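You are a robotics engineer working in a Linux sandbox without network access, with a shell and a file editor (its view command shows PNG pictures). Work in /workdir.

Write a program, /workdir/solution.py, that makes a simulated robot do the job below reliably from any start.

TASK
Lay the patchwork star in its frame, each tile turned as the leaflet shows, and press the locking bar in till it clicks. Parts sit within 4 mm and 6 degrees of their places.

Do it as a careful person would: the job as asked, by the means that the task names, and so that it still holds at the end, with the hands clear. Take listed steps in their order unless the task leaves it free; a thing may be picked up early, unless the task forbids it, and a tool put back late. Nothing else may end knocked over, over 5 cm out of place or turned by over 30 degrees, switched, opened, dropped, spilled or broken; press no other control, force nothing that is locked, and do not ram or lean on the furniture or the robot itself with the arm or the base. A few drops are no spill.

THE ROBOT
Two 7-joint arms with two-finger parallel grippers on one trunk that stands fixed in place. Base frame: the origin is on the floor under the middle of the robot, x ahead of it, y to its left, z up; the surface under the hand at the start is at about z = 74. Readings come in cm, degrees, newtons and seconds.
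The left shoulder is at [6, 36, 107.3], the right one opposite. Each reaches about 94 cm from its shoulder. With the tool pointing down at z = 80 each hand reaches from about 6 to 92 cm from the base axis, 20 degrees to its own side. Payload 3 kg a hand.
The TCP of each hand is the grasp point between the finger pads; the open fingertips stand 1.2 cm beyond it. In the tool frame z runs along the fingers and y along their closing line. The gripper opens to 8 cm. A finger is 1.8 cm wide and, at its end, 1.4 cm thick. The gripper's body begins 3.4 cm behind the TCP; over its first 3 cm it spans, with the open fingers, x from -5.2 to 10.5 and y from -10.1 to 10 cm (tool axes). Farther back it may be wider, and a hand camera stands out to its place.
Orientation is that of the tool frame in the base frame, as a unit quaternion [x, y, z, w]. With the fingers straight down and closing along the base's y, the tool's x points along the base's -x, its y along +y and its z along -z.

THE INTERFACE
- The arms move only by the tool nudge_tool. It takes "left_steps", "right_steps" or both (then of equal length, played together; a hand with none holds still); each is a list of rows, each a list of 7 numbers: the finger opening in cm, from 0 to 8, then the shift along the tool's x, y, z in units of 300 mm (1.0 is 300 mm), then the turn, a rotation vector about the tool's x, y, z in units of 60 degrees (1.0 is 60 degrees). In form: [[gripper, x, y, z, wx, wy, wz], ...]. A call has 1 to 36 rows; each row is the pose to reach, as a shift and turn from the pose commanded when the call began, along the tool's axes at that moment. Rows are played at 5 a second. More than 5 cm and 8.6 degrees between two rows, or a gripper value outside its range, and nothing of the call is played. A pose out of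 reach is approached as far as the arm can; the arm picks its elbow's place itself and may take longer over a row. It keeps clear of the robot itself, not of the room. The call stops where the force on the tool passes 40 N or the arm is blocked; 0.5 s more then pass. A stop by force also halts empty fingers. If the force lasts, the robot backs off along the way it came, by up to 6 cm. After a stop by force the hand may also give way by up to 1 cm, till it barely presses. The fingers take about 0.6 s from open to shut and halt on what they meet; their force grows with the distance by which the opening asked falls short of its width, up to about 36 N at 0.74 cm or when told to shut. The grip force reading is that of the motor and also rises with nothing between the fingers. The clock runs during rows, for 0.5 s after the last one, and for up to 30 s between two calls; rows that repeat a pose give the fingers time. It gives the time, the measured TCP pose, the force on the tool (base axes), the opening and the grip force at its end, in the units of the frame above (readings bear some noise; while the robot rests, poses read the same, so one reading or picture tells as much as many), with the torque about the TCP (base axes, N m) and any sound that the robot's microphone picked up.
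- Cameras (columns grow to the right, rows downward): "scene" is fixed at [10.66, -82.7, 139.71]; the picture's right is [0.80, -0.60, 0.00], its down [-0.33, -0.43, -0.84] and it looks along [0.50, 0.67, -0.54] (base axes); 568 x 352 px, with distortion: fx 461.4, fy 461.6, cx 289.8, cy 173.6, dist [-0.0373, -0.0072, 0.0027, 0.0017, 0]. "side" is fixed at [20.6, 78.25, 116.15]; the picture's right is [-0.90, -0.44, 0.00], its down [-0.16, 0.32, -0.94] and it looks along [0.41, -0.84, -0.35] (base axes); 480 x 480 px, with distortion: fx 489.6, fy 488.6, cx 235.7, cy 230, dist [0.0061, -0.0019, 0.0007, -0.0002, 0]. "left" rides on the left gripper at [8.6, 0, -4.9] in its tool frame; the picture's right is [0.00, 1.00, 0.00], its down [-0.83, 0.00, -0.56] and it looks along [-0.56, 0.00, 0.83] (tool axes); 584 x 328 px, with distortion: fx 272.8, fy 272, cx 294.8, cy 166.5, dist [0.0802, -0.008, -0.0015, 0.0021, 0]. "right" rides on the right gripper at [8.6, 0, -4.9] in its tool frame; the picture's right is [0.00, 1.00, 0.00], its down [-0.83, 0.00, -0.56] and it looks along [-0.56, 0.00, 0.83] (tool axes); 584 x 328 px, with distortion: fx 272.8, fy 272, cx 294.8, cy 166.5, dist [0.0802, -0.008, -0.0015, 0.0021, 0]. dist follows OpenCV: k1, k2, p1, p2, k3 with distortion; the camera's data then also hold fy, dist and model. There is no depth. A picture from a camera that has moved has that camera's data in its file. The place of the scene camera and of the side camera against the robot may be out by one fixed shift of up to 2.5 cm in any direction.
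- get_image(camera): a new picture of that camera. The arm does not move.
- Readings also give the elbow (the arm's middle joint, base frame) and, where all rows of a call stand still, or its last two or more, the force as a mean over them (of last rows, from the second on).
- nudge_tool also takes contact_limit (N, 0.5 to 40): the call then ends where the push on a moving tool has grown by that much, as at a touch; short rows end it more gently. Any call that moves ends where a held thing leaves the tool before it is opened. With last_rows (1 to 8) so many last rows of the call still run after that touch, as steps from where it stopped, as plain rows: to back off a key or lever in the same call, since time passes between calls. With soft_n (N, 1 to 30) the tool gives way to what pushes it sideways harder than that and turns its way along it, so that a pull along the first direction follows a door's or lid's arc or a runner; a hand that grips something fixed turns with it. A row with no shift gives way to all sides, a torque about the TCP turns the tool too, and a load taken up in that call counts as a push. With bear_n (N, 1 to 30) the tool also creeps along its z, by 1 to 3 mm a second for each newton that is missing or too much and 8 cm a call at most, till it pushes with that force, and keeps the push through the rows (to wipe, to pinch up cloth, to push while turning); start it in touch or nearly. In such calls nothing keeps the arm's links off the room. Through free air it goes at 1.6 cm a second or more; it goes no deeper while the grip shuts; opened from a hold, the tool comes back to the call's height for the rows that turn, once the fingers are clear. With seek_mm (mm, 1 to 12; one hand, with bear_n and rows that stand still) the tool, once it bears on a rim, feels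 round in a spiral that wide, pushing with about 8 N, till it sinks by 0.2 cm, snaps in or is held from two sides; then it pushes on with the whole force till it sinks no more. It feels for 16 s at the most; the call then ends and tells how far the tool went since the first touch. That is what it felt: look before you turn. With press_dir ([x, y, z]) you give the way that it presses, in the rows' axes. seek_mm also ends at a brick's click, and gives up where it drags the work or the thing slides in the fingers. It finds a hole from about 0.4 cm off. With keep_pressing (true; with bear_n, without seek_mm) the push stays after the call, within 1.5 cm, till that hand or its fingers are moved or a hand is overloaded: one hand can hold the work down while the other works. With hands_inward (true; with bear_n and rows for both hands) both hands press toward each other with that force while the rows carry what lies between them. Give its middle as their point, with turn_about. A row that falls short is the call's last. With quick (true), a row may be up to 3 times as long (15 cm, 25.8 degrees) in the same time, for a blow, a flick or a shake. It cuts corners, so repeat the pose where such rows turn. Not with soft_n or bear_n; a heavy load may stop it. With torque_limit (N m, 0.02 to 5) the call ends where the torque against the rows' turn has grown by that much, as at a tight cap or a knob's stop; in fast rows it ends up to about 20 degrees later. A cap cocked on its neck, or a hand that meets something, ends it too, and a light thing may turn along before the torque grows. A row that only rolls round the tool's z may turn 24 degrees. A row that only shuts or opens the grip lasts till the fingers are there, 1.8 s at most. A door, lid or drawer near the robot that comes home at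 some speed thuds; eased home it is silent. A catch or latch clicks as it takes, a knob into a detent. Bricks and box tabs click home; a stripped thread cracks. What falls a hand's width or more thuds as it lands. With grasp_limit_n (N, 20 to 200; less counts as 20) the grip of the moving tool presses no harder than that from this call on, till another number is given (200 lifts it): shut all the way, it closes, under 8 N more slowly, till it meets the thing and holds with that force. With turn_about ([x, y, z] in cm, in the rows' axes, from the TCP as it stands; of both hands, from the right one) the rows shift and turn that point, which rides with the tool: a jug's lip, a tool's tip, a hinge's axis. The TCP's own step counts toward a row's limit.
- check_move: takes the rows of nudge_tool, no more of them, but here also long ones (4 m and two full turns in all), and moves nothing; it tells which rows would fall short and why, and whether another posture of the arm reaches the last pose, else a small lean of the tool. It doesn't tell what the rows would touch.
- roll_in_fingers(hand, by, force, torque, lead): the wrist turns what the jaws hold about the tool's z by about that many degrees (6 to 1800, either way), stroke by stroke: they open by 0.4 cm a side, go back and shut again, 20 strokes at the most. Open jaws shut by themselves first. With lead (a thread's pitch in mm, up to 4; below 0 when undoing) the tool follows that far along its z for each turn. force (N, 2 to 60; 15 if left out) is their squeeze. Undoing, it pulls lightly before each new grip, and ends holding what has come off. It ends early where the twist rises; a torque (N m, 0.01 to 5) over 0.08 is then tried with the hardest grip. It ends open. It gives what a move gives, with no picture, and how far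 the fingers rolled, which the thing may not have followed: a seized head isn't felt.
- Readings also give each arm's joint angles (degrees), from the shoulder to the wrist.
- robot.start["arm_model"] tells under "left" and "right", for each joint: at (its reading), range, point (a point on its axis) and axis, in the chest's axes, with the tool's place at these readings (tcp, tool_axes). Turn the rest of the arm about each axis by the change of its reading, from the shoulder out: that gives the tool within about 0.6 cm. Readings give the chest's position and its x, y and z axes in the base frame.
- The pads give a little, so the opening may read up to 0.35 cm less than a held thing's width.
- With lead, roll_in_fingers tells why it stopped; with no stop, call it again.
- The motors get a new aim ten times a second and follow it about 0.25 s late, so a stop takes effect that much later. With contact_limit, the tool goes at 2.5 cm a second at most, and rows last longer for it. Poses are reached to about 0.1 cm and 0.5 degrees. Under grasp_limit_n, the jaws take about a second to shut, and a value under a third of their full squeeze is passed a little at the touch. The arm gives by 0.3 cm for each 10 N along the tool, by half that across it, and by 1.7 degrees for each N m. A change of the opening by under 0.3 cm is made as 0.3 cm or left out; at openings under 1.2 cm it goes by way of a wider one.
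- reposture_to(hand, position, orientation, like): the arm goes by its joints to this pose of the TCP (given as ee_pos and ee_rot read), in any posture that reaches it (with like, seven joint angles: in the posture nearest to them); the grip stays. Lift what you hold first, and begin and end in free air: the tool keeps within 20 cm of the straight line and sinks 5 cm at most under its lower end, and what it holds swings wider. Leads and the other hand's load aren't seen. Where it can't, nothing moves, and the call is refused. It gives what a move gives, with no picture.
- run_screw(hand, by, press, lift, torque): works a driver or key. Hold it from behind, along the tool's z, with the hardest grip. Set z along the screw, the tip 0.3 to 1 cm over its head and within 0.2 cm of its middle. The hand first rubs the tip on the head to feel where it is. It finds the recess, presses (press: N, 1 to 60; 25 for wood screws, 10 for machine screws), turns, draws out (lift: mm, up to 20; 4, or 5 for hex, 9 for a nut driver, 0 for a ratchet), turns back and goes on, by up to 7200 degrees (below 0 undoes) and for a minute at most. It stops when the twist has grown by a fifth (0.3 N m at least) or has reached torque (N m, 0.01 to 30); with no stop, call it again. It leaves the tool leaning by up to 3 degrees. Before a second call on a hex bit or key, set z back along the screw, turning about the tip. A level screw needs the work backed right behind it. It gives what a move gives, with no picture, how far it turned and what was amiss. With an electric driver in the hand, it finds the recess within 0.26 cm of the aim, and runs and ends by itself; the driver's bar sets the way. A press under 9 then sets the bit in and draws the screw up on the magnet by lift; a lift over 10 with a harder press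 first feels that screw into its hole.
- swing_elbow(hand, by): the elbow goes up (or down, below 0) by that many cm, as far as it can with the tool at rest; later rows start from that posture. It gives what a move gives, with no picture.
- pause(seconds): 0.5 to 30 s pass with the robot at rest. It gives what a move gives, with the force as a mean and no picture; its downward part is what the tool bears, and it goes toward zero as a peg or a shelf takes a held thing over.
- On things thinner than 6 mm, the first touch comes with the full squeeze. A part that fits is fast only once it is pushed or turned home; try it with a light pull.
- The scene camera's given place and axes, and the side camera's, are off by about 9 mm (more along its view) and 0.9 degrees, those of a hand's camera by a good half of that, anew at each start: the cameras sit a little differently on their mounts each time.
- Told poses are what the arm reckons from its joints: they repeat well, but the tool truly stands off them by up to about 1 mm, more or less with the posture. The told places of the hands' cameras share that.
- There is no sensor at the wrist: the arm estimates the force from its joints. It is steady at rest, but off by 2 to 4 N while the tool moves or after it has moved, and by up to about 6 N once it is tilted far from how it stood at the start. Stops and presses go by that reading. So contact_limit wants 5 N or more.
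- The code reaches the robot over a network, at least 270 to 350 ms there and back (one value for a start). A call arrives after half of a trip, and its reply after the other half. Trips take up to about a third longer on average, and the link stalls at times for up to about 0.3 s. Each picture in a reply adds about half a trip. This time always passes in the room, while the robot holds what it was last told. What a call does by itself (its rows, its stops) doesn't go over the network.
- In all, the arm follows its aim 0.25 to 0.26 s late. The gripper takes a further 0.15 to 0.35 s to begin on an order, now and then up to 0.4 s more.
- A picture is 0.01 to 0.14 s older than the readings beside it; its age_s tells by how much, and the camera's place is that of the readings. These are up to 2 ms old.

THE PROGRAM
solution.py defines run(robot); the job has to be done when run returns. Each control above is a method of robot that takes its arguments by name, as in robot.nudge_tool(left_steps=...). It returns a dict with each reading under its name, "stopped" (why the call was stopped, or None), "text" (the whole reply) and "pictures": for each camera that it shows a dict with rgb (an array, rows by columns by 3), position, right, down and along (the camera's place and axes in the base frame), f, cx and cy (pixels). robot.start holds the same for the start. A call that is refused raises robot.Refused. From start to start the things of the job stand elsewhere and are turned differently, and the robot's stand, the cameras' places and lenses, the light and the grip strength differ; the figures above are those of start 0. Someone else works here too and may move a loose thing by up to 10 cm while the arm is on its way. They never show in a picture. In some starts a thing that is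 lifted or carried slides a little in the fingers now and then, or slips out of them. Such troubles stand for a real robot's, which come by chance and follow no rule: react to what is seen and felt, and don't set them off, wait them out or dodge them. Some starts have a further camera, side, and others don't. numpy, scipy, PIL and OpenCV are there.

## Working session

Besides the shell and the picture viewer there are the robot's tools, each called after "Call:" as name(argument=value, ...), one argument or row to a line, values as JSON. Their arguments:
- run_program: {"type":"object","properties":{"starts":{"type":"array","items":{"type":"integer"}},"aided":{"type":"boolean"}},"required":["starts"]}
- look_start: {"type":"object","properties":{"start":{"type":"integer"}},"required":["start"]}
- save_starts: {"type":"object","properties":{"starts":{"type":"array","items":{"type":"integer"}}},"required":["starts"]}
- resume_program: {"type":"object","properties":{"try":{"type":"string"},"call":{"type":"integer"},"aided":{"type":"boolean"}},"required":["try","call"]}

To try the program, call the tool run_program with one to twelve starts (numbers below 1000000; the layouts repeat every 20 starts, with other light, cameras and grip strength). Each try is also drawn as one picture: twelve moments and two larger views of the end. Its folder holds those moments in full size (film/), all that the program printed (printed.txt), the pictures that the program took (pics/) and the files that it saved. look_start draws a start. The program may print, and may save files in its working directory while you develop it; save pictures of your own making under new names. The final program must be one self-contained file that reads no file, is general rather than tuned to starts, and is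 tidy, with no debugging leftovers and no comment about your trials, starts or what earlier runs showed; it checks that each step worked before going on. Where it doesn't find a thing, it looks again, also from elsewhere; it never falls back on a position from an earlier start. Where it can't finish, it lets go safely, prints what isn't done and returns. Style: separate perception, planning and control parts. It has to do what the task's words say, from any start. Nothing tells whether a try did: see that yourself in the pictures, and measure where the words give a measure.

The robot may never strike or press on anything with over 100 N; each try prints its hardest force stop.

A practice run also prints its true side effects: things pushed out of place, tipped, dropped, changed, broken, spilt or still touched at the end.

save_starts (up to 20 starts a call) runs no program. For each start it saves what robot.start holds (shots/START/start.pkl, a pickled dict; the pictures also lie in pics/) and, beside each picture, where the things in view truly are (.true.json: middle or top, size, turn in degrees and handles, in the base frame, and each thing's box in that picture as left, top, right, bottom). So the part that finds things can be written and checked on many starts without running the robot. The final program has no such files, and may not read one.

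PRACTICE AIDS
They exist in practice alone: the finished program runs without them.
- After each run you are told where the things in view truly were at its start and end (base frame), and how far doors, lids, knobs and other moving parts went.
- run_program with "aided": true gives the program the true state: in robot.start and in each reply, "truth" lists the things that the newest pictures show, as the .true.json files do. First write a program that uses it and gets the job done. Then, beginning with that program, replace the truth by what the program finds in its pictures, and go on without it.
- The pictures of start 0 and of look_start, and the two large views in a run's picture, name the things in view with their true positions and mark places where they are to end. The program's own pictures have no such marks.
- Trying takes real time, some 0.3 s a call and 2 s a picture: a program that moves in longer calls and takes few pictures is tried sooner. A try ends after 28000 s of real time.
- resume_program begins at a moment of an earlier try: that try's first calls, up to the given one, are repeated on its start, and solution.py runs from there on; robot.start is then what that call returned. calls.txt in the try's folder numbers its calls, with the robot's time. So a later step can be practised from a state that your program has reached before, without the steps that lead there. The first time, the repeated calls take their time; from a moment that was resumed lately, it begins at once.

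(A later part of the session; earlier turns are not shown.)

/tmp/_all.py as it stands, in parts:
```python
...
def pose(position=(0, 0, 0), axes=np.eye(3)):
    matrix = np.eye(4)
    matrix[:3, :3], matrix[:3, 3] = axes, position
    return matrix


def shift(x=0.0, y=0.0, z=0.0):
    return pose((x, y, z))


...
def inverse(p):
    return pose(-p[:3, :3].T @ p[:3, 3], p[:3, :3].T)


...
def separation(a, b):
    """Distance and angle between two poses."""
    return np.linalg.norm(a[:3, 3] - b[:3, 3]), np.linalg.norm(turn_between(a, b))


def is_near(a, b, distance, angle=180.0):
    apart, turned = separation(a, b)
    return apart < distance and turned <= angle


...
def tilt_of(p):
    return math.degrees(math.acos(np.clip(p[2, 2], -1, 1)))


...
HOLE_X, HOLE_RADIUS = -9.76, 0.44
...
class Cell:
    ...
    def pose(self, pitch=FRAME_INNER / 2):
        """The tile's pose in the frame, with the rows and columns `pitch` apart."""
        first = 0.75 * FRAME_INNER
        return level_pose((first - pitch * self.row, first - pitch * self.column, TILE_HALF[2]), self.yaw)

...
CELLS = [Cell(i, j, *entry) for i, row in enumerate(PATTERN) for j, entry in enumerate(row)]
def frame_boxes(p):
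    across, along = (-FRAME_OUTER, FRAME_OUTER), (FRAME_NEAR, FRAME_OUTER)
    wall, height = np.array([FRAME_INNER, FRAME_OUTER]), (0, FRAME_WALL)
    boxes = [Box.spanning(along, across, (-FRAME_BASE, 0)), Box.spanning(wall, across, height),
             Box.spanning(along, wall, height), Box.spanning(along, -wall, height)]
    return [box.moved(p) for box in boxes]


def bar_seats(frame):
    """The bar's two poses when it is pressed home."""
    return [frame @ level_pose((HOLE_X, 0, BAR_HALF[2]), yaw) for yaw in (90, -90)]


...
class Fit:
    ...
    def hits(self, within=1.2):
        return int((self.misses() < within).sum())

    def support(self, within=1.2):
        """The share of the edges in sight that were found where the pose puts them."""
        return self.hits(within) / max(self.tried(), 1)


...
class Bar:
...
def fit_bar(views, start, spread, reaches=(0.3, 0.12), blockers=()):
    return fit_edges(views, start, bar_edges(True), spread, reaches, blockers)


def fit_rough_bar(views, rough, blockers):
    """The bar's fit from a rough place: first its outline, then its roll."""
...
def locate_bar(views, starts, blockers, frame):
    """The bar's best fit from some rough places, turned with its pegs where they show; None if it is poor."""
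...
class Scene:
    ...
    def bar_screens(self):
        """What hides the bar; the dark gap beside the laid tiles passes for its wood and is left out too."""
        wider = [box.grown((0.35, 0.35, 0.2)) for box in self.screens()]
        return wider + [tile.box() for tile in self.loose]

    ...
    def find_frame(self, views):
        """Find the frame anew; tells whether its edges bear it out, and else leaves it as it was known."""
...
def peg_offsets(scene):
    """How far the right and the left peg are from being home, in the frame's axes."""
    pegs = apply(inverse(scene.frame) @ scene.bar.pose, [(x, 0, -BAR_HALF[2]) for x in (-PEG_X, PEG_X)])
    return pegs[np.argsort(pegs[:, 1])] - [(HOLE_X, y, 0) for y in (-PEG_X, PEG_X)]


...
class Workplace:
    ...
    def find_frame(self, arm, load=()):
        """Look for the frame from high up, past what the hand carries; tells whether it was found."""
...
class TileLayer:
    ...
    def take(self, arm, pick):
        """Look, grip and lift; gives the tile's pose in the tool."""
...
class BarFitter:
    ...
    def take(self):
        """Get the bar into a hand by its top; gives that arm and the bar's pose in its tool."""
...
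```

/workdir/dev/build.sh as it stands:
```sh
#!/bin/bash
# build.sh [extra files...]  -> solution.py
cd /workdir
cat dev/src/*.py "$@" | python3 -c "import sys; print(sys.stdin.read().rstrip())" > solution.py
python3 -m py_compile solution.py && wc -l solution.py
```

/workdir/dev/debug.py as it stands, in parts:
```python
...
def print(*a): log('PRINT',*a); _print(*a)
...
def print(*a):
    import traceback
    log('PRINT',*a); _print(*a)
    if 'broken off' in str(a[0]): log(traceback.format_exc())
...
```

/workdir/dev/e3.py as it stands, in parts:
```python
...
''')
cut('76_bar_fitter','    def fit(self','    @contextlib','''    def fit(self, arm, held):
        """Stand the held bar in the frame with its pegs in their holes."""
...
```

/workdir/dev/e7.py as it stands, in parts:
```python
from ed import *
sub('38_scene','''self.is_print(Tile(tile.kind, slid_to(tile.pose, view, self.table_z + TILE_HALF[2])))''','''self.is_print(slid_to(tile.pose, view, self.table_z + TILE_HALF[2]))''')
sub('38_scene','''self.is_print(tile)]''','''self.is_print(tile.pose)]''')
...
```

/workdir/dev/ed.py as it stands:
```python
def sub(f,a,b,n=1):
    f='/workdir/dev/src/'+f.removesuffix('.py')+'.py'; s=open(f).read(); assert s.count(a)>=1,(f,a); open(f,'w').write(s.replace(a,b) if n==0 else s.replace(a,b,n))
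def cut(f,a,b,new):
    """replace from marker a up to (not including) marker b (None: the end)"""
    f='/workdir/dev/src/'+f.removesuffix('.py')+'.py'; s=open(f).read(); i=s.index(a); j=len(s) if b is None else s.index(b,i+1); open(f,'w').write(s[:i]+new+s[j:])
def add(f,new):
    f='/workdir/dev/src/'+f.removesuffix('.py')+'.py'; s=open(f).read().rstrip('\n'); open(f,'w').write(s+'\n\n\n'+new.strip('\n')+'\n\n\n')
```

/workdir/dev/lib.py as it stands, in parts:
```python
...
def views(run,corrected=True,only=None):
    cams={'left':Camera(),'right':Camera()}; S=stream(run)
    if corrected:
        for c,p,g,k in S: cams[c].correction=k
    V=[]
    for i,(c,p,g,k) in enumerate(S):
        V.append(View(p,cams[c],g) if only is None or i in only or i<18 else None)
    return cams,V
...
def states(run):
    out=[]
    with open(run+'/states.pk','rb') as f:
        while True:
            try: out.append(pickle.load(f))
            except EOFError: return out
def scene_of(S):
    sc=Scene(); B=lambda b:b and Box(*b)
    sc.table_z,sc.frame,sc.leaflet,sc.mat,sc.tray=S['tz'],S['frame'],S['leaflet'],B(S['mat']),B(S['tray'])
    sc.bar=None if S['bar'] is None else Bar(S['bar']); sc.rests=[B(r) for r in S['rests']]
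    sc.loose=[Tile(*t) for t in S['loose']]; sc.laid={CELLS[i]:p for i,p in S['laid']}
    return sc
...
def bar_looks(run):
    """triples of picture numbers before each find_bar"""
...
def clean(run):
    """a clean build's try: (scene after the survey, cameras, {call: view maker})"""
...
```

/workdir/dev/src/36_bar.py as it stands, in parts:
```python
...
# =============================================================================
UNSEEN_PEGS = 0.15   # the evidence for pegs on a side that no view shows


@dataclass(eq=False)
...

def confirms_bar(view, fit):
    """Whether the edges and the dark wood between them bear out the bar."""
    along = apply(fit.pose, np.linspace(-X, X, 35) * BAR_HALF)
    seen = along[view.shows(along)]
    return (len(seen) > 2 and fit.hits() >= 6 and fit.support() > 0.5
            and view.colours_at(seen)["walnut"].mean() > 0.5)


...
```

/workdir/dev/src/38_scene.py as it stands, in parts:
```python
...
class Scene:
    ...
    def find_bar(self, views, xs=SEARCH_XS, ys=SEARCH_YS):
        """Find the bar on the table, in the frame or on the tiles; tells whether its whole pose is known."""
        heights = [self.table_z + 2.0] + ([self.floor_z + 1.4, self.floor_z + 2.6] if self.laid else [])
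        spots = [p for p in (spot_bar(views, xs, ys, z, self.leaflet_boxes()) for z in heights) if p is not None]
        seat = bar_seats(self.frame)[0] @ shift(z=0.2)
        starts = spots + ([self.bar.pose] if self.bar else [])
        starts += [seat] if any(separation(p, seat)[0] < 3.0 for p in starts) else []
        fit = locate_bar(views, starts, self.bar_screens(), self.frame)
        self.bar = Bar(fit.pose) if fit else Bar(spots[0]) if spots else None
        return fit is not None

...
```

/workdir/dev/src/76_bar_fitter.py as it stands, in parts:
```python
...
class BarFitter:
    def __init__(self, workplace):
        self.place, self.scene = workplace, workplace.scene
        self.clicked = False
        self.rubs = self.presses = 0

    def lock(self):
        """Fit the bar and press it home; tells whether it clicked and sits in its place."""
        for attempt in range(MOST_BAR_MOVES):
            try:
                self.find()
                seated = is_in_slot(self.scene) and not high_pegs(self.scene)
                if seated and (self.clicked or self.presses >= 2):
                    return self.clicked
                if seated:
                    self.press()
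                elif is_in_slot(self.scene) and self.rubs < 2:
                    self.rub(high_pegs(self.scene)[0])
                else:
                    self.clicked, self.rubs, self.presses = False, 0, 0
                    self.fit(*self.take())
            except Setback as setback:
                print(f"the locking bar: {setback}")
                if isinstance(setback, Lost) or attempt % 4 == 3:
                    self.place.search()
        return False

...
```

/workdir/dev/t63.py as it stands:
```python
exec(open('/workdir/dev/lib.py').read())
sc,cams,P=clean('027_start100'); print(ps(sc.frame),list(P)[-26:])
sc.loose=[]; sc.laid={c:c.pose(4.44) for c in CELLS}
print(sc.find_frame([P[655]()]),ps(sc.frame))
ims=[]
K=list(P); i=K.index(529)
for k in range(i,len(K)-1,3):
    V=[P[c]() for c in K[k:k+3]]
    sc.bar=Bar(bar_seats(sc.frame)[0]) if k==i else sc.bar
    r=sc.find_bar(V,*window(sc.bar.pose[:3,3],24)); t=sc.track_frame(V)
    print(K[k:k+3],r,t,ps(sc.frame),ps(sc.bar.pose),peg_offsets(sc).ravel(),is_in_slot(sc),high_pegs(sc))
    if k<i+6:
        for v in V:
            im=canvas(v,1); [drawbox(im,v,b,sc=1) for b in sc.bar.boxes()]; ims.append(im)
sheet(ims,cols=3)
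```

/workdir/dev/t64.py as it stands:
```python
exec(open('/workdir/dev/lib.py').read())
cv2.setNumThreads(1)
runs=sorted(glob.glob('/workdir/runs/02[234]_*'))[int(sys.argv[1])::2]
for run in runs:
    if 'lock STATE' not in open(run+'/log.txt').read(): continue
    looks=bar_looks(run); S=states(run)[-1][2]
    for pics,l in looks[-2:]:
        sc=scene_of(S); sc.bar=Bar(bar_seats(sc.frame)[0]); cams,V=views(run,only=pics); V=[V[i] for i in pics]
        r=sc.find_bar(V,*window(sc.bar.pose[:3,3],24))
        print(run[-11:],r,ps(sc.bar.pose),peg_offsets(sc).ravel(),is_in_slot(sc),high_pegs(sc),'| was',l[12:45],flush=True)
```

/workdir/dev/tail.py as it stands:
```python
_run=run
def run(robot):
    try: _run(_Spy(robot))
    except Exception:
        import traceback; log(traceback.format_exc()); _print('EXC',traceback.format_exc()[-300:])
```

```bash
cd /workdir; export OMP_NUM_THREADS=1 OPENBLAS_NUM_THREADS=1; pkill -f t64.py; cat > dev/t66.py <<'E'
exec(open('/workdir/dev/lib.py').read())
cv2.setNumThreads(1)
def cases():
    for run in sorted(glob.glob('/workdir/runs/02[1234]_*')):
        if 'lock STATE' not in open(run+'/log.txt').read() and '021' not in run: continue
        try: looks=bar_looks(run)
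        except IndexError: continue
        S=states(run)[-1][2]
        for pics,l in looks:
            sc=scene_of(S); m=re.findall(r'\[([^\]]*)\]',l)
            if not m: continue
            p=np.array(list(map(float,m[0].split())))
            if np.linalg.norm(p-bar_seats(sc.frame)[0][:3,3])>3: continue
            yield run[-11:],sc,(lambda run=run,pics=pics:[v for i,v in enumerate(views(run,only=pics)[1]) if i in pics]),p
    sc,cams,P=clean('027_start100'); sc.loose=[]; sc.laid={c:c.pose(4.44) for c in CELLS}; sc.find_frame([P[655]()]); K=list(P)
    for k in range(K.index(529),len(K)-1,3): yield '100',sc,(lambda k=k:[P[c]() for c in K[k:k+3]]),None
import re
SLOT=np.array([0.15,0.1,0.3,2.0,2.0,1.0])
for n,(name,sc,mk,p) in enumerate(cases()):
    if n%2!=int(sys.argv[1]): continue
    V=mk(); seat=bar_seats(sc.frame)[0]@shift(z=0.2); bl=sc.bar_screens()
    free=fit_rough_bar(V,seat,bl); s=fit_bar(V,seat,SLOT,(0.4,0.25,0.12),bl); s2=fit_bar(V,seat,SLOT,(0.4,0.25,0.12),bl+frame_boxes(sc.frame)[1:])
    def off(f): sc.bar=Bar(f.pose); return peg_offsets(sc).ravel()
    print(name,'free %d %.2f'%(free.hits(),free.support()),(inverse(sc.frame)@free.pose)[:3,3]-(HOLE_X,0,.9),'t%.0f'%tilt_of(free.pose),'| slot %d %.2f'%(s.hits(),s.support()),off(s),'| walls %.2f'%s2.support(),off(s2)[[2,5]],flush=True)
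E
(python3 dev/t66.py 0 > /tmp/b0.txt 2>&1 &) ; python3 dev/t66.py 1 > /tmp/b1.txt 2>&1; sleep 15; cat /tmp/b0.txt /tmp/b1.txt | sort | tr -s ' '
```

```text
022_start23 free 51 0.80 [-0.05 0.01 0.06] t2 | slot 49 0.79 [-0.02 0.01 0.09 0.01 0.01 0.05] | walls 0.79 [0.09 0.05]
022_start23 free 57 0.67 [-0.07 0.04 0.19] t1 | slot 57 0.67 [-0.01 0.03 0.21 -0.1 0.03 0.17] | walls 0.67 [0.21 0.17]
022_start29 free 40 0.44 [-0.76 0. 0.32] t8 | slot 24 0.34 [-0.25 0.17 0.62 -0.26 0.13 -0.32] | walls 0.36 [ 0.62 -0.32]
022_start29 free 47 0.73 [0.01 0.03 0. ] t98 | slot 45 0.75 [ 0.03 0.03 -0.02 0.05 0.03 -0.04] | walls 0.75 [-0.02 -0.04]
022_start29 free 50 0.68 [0.07 0.11 0.26] t90 | slot 45 0.74 [0.05 0.06 0.12 0.13 0.06 0.1 ] | walls 0.74 [0.12 0.1 ]
022_start31 free 42 0.70 [-0.1 0.07 0.09] t5 | slot 41 0.69 [-0.19 0.06 0.13 -0.15 0.06 0.06] | walls 0.69 [0.13 0.06]
022_start31 free 49 0.67 [-0.09 0.04 -0.02] t8 | slot 41 0.68 [0.06 0.03 0.07 0.08 0.03 0.04] | walls 0.68 [0.07 0.04]
022_start33 free 49 0.79 [0.03 0.02 0.01] t3 | slot 47 0.78 [-0.01 0.02 -0.01 0.08 0.02 0.03] | walls 0.78 [-0.01 0.03]
022_start33 free 62 0.70 [0.05 0.03 0.31] t87 | slot 46 0.72 [0.06 0.03 0.12 0.07 0.03 0.15] | walls 0.72 [0.12 0.15]
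022_start34 free 44 0.63 [-0.02 -0.02 0.03] t15 | slot 42 0.72 [ 0.07 0.01 -0.01 0.07 0.01 -0.01] | walls 0.72 [-0.01 -0.01]
022_start34 free 54 0.89 [-0.14 0.01 0.08] t4 | slot 51 0.77 [-0.09 0.01 0.11 0.01 0.01 0.13] | walls 0.77 [0.11 0.13]
022_start35 free 55 0.89 [-0.06 0. 0.03] t0 | slot 53 0.85 [-0.01 0.01 0.05 -0.04 0.01 0.03] | walls 0.85 [0.05 0.03]
022_start35 free 56 0.74 [0.1 0.05 0.29] t91 | slot 50 0.71 [0.05 0.03 0.16 0.11 0.03 0.17] | walls 0.71 [0.16 0.17]
022_start35 free 66 0.77 [0.04 0.01 0.43] t4 | slot 66 0.77 [ 0.16 -0.01 0.69 -0.02 -0.02 0.17] | walls 0.77 [0.69 0.17]
022_start35 free 70 0.81 [0.06 0.03 0.46] t175 | slot 66 0.77 [ 0.18 -0.01 0.71 -0.01 -0.02 0.2 ] | walls 0.77 [0.71 0.2 ]
022_start36 free 47 0.78 [0.02 0.03 0.07] t3 | slot 47 0.78 [0.05 0.02 0.09 0.09 0.02 0.05] | walls 0.78 [0.09 0.05]
022_start36 free 57 0.65 [0.01 0.08 0.34] t89 | slot 53 0.67 [-0.06 -0.01 0.17 0.07 -0.01 0.18] | walls 0.67 [0.17 0.18]
022_start37 free 39 0.71 [-0. 0.01 -0.03] t1 | slot 39 0.70 [-0. 0.02 -0.01 0.02 0.02 -0.04] | walls 0.70 [-0.01 -0.04]
022_start37 free 49 0.71 [0.06 0.03 0.12] t177 | slot 45 0.75 [0.09 0.03 0.13 0.12 0.03 0.11] | walls 0.75 [0.13 0.11]
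022_start38 free 42 0.72 [ 0.07 -0. 0. ] t2 | slot 40 0.70 [ 0.09 -0. 0.02 0.06 -0. -0.03] | walls 0.70 [ 0.02 -0.03]
022_start38 free 56 0.64 [ 0.13 -0.02 0.31] t83 | slot 44 0.76 [-0.04 -0.04 0.1 0.02 -0.04 0.12] | walls 0.76 [0.1 0.12]
022_start48 free 51 0.88 [0.01 0.02 0. ] t3 | slot 49 0.84 [ 0.05 0.02 0.01 0.07 0.02 -0.01] | walls 0.84 [ 0.01 -0.01]
022_start48 free 53 0.91 [0. 0.02 0.11] t3 | slot 51 0.88 [0.07 0.02 0.09 0.04 0.02 0.13] | walls 0.88 [0.09 0.13]
022_start59 free 50 0.78 [-0.14 0.02 0.11] t5 | slot 46 0.72 [ 0.01 0.01 0.19 -0.06 0.01 0.14] | walls 0.72 [0.19 0.14]
022_start59 free 65 0.74 [ 0. -0.02 0.04] t177 | slot 45 0.78 [-0.01 0. 0.04 -0.09 0. -0.01] | walls 0.78 [ 0.04 -0.01]
023_start32 free 48 0.80 [0.09 0.02 0.24] t92 | slot 44 0.76 [0.1 0.03 0.13 0.11 0.03 0.12] | walls 0.76 [0.13 0.12]
023_start32 free 49 0.84 [0.03 0.01 0.02] t177 | slot 49 0.86 [0.07 0.01 0.01 0.07 0.01 0.01] | walls 0.86 [0.01 0.01]
023_start33 free 47 0.76 [-0.08 -0.01 -0.04] t3 | slot 42 0.70 [-0.11 -0.01 -0.06 -0.14 -0.01 -0.02] | walls 0.70 [-0.06 -0.02]
023_start33 free 50 0.78 [ 0.04 -0.02 0.25] t92 | slot 45 0.71 [ 0.03 -0.03 0.12 0.03 -0.03 0.15] | walls 0.71 [0.12 0.15]
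023_start35 free 50 0.76 [-0.04 0.01 0.14] t0 | slot 47 0.73 [0.01 0. 0.14 0.06 0. 0.15] | walls 0.73 [0.14 0.15]
023_start35 free 51 0.80 [0.09 0.02 0.16] t91 | slot 48 0.77 [0.09 0.02 0.05 0.07 0.02 0.07] | walls 0.77 [0.05 0.07]
023_start60 free 58 0.79 [0.04 0.01 0.01] t177 | slot 48 0.79 [0.07 0.03 0.01 0.08 0.03 0.01] | walls 0.79 [0.01 0.01]
023_start60 free 58 0.81 [-0.08 -0.02 0.06] t3 | slot 51 0.74 [-0.14 -0.01 0.07 -0.07 -0.01 0.07] | walls 0.74 [0.07 0.07]
023_start61 free 49 0.79 [ 0.05 -0. 0.02] t3 | slot 45 0.73 [ 0.09 -0. 0.03 0.09 -0. 0.02] | walls 0.73 [0.03 0.02]
023_start61 free 57 0.65 [ 0.06 -0. 0.29] t86 | slot 54 0.81 [0.1 0.03 0.13 0.08 0.03 0.14] | walls 0.81 [0.13 0.14]
023_start62 free 50 0.83 [-0.1 0.02 -0.04] t3 | slot 49 0.82 [-0.13 0.02 -0.02 -0.15 0.02 -0.05] | walls 0.82 [-0.02 -0.05]
023_start62 free 52 0.84 [0.01 0.02 0.1 ] t3 | slot 53 0.85 [0.07 0.02 0.09 0.03 0.02 0.12] | walls 0.85 [0.09 0.12]
023_start63 free 47 0.78 [ 0.02 -0.01 0.04] t3 | slot 48 0.79 [ 0.05 -0.01 0.05 0.06 -0.01 0.03] | walls 0.79 [0.05 0.03]
023_start63 free 55 0.65 [0.01 0.06 0.26] t91 | slot 52 0.74 [0.05 0.01 0.16 0.04 0.01 0.14] | walls 0.74 [0.16 0.14]
023_start64 free 46 0.77 [-0.11 0.01 -0.07] t4 | slot 44 0.71 [-0.01 -0. -0.04 0.03 -0. -0.01] | walls 0.71 [-0.04 -0.01]
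023_start64 free 54 0.83 [-0.17 0.01 0.08] t4 | slot 50 0.71 [0.02 0.01 0.14 0.02 0.01 0.13] | walls 0.71 [0.14 0.13]
023_start65 free 49 0.79 [ 0.01 0.02 -0.02] t1 | slot 49 0.79 [ 0. 0.01 -0.01 -0. 0.01 -0.05] | walls 0.79 [-0.01 -0.05]
023_start65 free 51 0.80 [0.04 0.03 0.11] t4 | slot 50 0.78 [0.07 0.03 0.12 0.11 0.03 0.11] | walls 0.78 [0.12 0.11]
023_start66 free 56 0.72 [-0.03 0.01 0.1 ] t2 | slot 53 0.71 [-0.01 0. 0.15 0.04 0. 0.09] | walls 0.71 [0.15 0.09]
023_start66 free 66 0.75 [ 0.02 -0. 0.21] t89 | slot 45 0.65 [ 0.03 -0.04 -0.04 -0.08 -0.05 0.06] | walls 0.65 [-0.04 0.06]
023_start67 free 51 0.71 [ 0.05 -0.01 0.06] t97 | slot 46 0.79 [ 0.06 0.02 -0.01 0.11 0.02 -0. ] | walls 0.79 [-0.01 -0. ]
023_start67 free 52 0.71 [ 0.05 -0.02 0.07] t178 | slot 45 0.75 [ 0.05 -0. 0.05 0.08 -0. 0.1 ] | walls 0.75 [0.05 0.1 ]
023_start68 free 52 0.84 [ 0.03 -0.01 0.01] t3 | slot 50 0.81 [ 0.08 -0. -0.01 0.03 -0. 0.02] | walls 0.81 [-0.01 0.02]
023_start68 free 54 0.93 [ 0.02 -0.03 0.22] t93 | slot 55 0.82 [ 0.02 -0.03 0.12 0.06 -0.03 0.14] | walls 0.82 [0.12 0.14]
024_start69 free 51 0.58 [0.07 0.01 0.03] t176 | slot 47 0.78 [0.09 0. 0.01 0.09 0. 0.01] | walls 0.78 [0.01 0.01]
024_start69 free 51 0.69 [-0.12 -0.05 0.13] t3 | slot 51 0.77 [ 0.08 -0.02 0.12 0.1 -0.02 0.12] | walls 0.77 [0.12 0.12]
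024_start70 free 51 0.81 [-0.02 0. -0.08] t178 | slot 50 0.81 [ 0.03 0. -0.11 -0. 0. -0.05] | walls 0.81 [-0.11 -0.05]
024_start70 free 52 0.81 [0.03 0.04 0.04] t178 | slot 51 0.81 [0.05 0.04 0.06 0.07 0.04 0.03] | walls 0.81 [0.06 0.03]
024_start71 free 52 0.70 [-0.09 -0.07 0.15] t95 | slot 42 0.68 [-0.19 -0.05 0. -0.28 -0.05 0.07] | walls 0.68 [0. 0.07]
024_start71 free 64 0.73 [-0.01 0.02 0.3 ] t84 | slot 50 0.63 [-0.01 -0.02 0.18 -0.01 -0.02 0.2 ] | walls 0.63 [0.18 0.2 ]
024_start71 free 78 0.85 [-0.08 -0.03 0.17] t1 | slot 67 0.85 [-0.27 -0.05 0.18 -0.31 -0.05 0.16] | walls 0.85 [0.18 0.16]
024_start72 free 46 0.72 [0. 0. 0.15] t178 | slot 45 0.70 [0.05 0.01 0.14 0.02 0.01 0.17] | walls 0.70 [0.14 0.17]
024_start72 free 53 0.60 [ 0.03 -0. 0.08] t83 | slot 44 0.76 [0.03 0.01 0.04 0.03 0.01 0.05] | walls 0.76 [0.04 0.05]
024_start73 free 49 0.82 [-0. -0.01 0.03] t177 | slot 46 0.79 [ 0.04 -0. 0.02 0.05 -0. 0.03] | walls 0.79 [0.02 0.03]
024_start73 free 60 0.71 [0.03 0.01 0.1 ] t178 | slot 48 0.75 [0.03 0.01 0.14 0.07 0.01 0.12] | walls 0.75 [0.14 0.12]
024_start75 free 49 0.82 [ 0.04 -0.01 0.02] t3 | slot 45 0.78 [ 0.08 -0. 0.01 0.08 -0. 0.02] | walls 0.78 [0.01 0.02]
024_start75 free 53 0.93 [0.06 0.01 0.19] t93 | slot 49 0.84 [0.06 0.02 0.12 0.05 0.02 0.11] | walls 0.84 [0.12 0.11]
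024_start75 free 59 0.84 [-0.13 -0.02 0.05] t8 | slot 57 0.81 [ 0.01 -0.02 0.1 0. -0.02 0.12] | walls 0.81 [0.1 0.12]
024_start76 free 50 0.81 [-0.1 0.02 0.01] t2 | slot 48 0.77 [-0.14 0.01 0.01 -0.1 0.01 0.01] | walls 0.77 [0.01 0.01]
024_start76 free 53 0.67 [-0. 0. 0.17] t2 | slot 51 0.73 [ 0.05 -0. 0.16 0.03 -0. 0.18] | walls 0.73 [0.16 0.18]
024_start77 free 42 0.60 [0.03 0.02 0.05] t178 | slot 40 0.67 [0.03 0.01 0.05 0.01 0.01 0.06] | walls 0.67 [0.05 0.06]
024_start77 free 61 0.77 [0.02 0. 0.18] t3 | slot 59 0.78 [0.05 0.02 0.18 0.06 0.02 0.18] | walls 0.78 [0.18 0.18]
024_start78 free 45 0.75 [ 0.02 -0.02 -0.01] t2 | slot 43 0.72 [-0.02 -0.03 -0.04 0.04 -0.03 -0.01] | walls 0.72 [-0.04 -0.01]
024_start78 free 52 0.70 [-0.13 -0.01 0.06] t8 | slot 51 0.76 [ 0.09 -0.01 0.13 0.08 -0.01 0.14] | walls 0.76 [0.13 0.14]
024_start79 free 58 0.66 [0.05 0.02 0.17] t2 | slot 54 0.71 [0.1 0.02 0.17 0.07 0.02 0.16] | walls 0.71 [0.17 0.16]
024_start79 free 60 0.68 [ 0.04 -0.02 0.17] t85 | slot 46 0.77 [-0.04 0.01 0.04 -0.09 0.01 -0.02] | walls 0.77 [ 0.04 -0.02]
024_start80 free 50 0.57 [0.05 0.07 0.12] t86 | slot 46 0.73 [ 0.08 0.01 -0.03 0.02 0.01 -0.02] | walls 0.73 [-0.03 -0.02]
024_start80 free 55 0.85 [-0.15 0.02 0.04] t3 | slot 50 0.79 [-0.14 0.02 0.03 -0.11 0.02 0.07] | walls 0.79 [0.03 0.07]
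100 free 43 0.68 [-0.06 0.02 0.02] t179 | slot 39 0.63 [-0.12 0.01 -0.01 -0.09 0.01 0.06] | walls 0.63 [-0.01 0.06]
100 free 47 0.75 [-0.04 0.02 0.04] t1 | slot 48 0.76 [-0.01 0.03 0.09 0.05 0.03 0.01] | walls 0.76 [0.09 0.01]
100 free 48 0.66 [-0.17 0.01 0.01] t4 | slot 44 0.70 [-0.2 -0.03 0.02 -0.17 -0.03 0.03] | walls 0.70 [0.02 0.03]
100 free 54 0.68 [-0.03 -0.03 0.18] t2 | slot 54 0.71 [ 0.02 -0.03 0.19 -0.01 -0.03 0.17] | walls 0.71 [0.19 0.17]
100 free 56 0.77 [-0.04 -0.03 0.12] t95 | slot 53 0.85 [-0.2 -0.01 0.01 -0.24 -0.01 0.02] | walls 0.85 [0.01 0.02]
100 free 66 0.89 [-0.04 -0.03 0.05] t179 | slot 66 0.89 [-0.01 -0.02 0.05 -0.03 -0.02 0.05] | walls 0.89 [0.05 0.05]
```

```bash
cd /workdir; export OMP_NUM_THREADS=1 OPENBLAS_NUM_THREADS=1; python3 - <<'E'
exec(open('dev/ed.py').read())
sub('36_bar','''UNSEEN_PEGS = 0.15   # the evidence for pegs on a side that no view shows
''','''UNSEEN_PEGS = 0.15   # the evidence for pegs on a side that no view shows
IN_SLOT = np.array([0.15, 0.1, 0.3, 2.0, 2.0, 1.0])
''')
sub('36_bar','''def confirms_bar(view, fit):''','''def fit_standing_bar(views, seat, blockers):
    """The fit of a bar that stands in its slot, with its pegs and one side hidden; None if it doesn't."""
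    fit = fit_bar(views, seat, IN_SLOT, (0.4, 0.25, 0.12), blockers)
    return fit if fit.support() > 0.6 and fit.hits() >= 30 and is_near(fit.pose, seat, 0.6, 8.0) else None


def confirms_bar(view, fit):''')
cut('38_scene','''        seat = bar_seats(self.frame)[0] @ shift(z=0.2)''','''        self.bar = Bar(fit.pose) if fit''','''        starts, screens, fit = spots + ([self.bar.pose] if self.bar else []), self.bar_screens(), None
        seat = bar_seats(self.frame)[0] @ shift(z=0.2)
        if any(separation(p, seat)[0] < 3.0 for p in starts):
            starts.append(seat)
            fit = fit_standing_bar(views, seat, screens)
        fit = fit or locate_bar(views, starts, screens, self.frame)
''')
sub('76_bar_fitter','''                    self.clicked, self.rubs, self.presses = False, 0, 0
                    self.fit(*self.take())
''','''                    self.rubs = self.presses = 0
                    arm, held = self.take()
                    self.clicked = False
                    self.fit(arm, held)
''')
E
sed -n '/def find_bar/,/return fit is not None/p' dev/src/38_scene.py; python3 dev/t63.py | tail -6; python3 dev/t62.py 027
```

```text
    def find_bar(self, views, xs=SEARCH_XS, ys=SEARCH_YS):
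        """Find the bar on the table, in the frame or on the tiles; tells whether its whole pose is known."""
        heights = [self.table_z + 2.0] + ([self.floor_z + 1.4, self.floor_z + 2.6] if self.laid else [])
        spots = [p for p in (spot_bar(views, xs, ys, z, self.leaflet_boxes()) for z in heights) if p is not None]
        starts, screens, fit = spots + ([self.bar.pose] if self.bar else []), self.bar_screens(), None
        seat = bar_seats(self.frame)[0] @ shift(z=0.2)
        if any(separation(p, seat)[0] < 3.0 for p in starts):
            starts.append(seat)
            fit = fit_standing_bar(views, seat, screens)
        fit = fit or locate_bar(views, starts, screens, self.frame)
        self.bar = Bar(fit.pose) if fit else Bar(spots[0]) if spots else None
        return fit is not None
[529, 532, 535] True True (67.10 -8.92 75.75 y-0.0 t0.0) (57.36 -8.90 76.83 y89.9 t2.1) [0.05 0.01 0.19 0.06 0.01 0.17] True []
[548, 551, 554] True True (67.09 -8.91 75.75 y-0.1 t0.0) (57.22 -8.90 76.68 y89.7 t2.7) [-0.18  0.    0.02 -0.14  0.    0.03] True []
[564, 567, 570] True True (67.10 -8.91 75.75 y-0.0 t0.0) (57.35 -8.89 76.70 y89.9 t1.0) [0.02 0.02 0.05 0.05 0.02 0.05] True []
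[598, 601, 604] True True (67.12 -8.90 75.75 y-0.1 t0.0) (57.23 -8.88 76.67 y90.0 t3.6) [-0.18  0.01  0.01 -0.2   0.01  0.02] True []
[632, 635, 638] True True (67.14 -8.89 75.75 y-0.1 t0.0) (57.37 -8.83 76.70 y89.4 t2.0) [-0.02  0.03  0.09  0.07  0.03  0.  ] True []
[646, 649, 652] True True (67.16 -8.87 75.75 y-0.2 t0.0) (57.29 -8.86 76.68 y89.7 t2.5) [-0.16 -0.02 -0.01 -0.13 -0.02  0.07] True []
start100 unseen 0 max 0.20 11 [0.07 0.19] yaw 0.4
start113 unseen 0 max 0.25 8 [ 0.19 -0.17] yaw 0.7
start116 unseen 0 max 0.27 9 [ 0.21 -0.18] yaw 1.7
start119 unseen 1 max 0.23 15 [0.16 0.17] yaw 0.7
start120 unseen 0 max 0.24 7 [0.03 0.23] yaw 0.8
start92 unseen 0 max 0.26 14 [ 0.26 -0.04] yaw 0.3
start93 unseen 0 max 0.19 3 [0.01 0.19] yaw 0.7
start95 unseen 0 max 0.26 13 [ 0.25 -0.06] yaw 0.7
start96 unseen 0 max 0.26 13 [0.2  0.17] yaw 0.9
start97 unseen 9 max 0.21 3 [-0.    0.21] yaw 1.0
start98 unseen 0 max 0.32 7 [0.15 0.28] yaw 0.7
start99 unseen 0 max 0.28 7 [0.13 0.24] yaw 0.8
```

```bash
cd /workdir; dev/build.sh dev/debug.py dev/tail.py; df -h /workdir | tail -1; du -sh runs
```

```text
2796 solution.py
/dev/vda        252G  8.9G   73G  11% /
7.1G	runs
```

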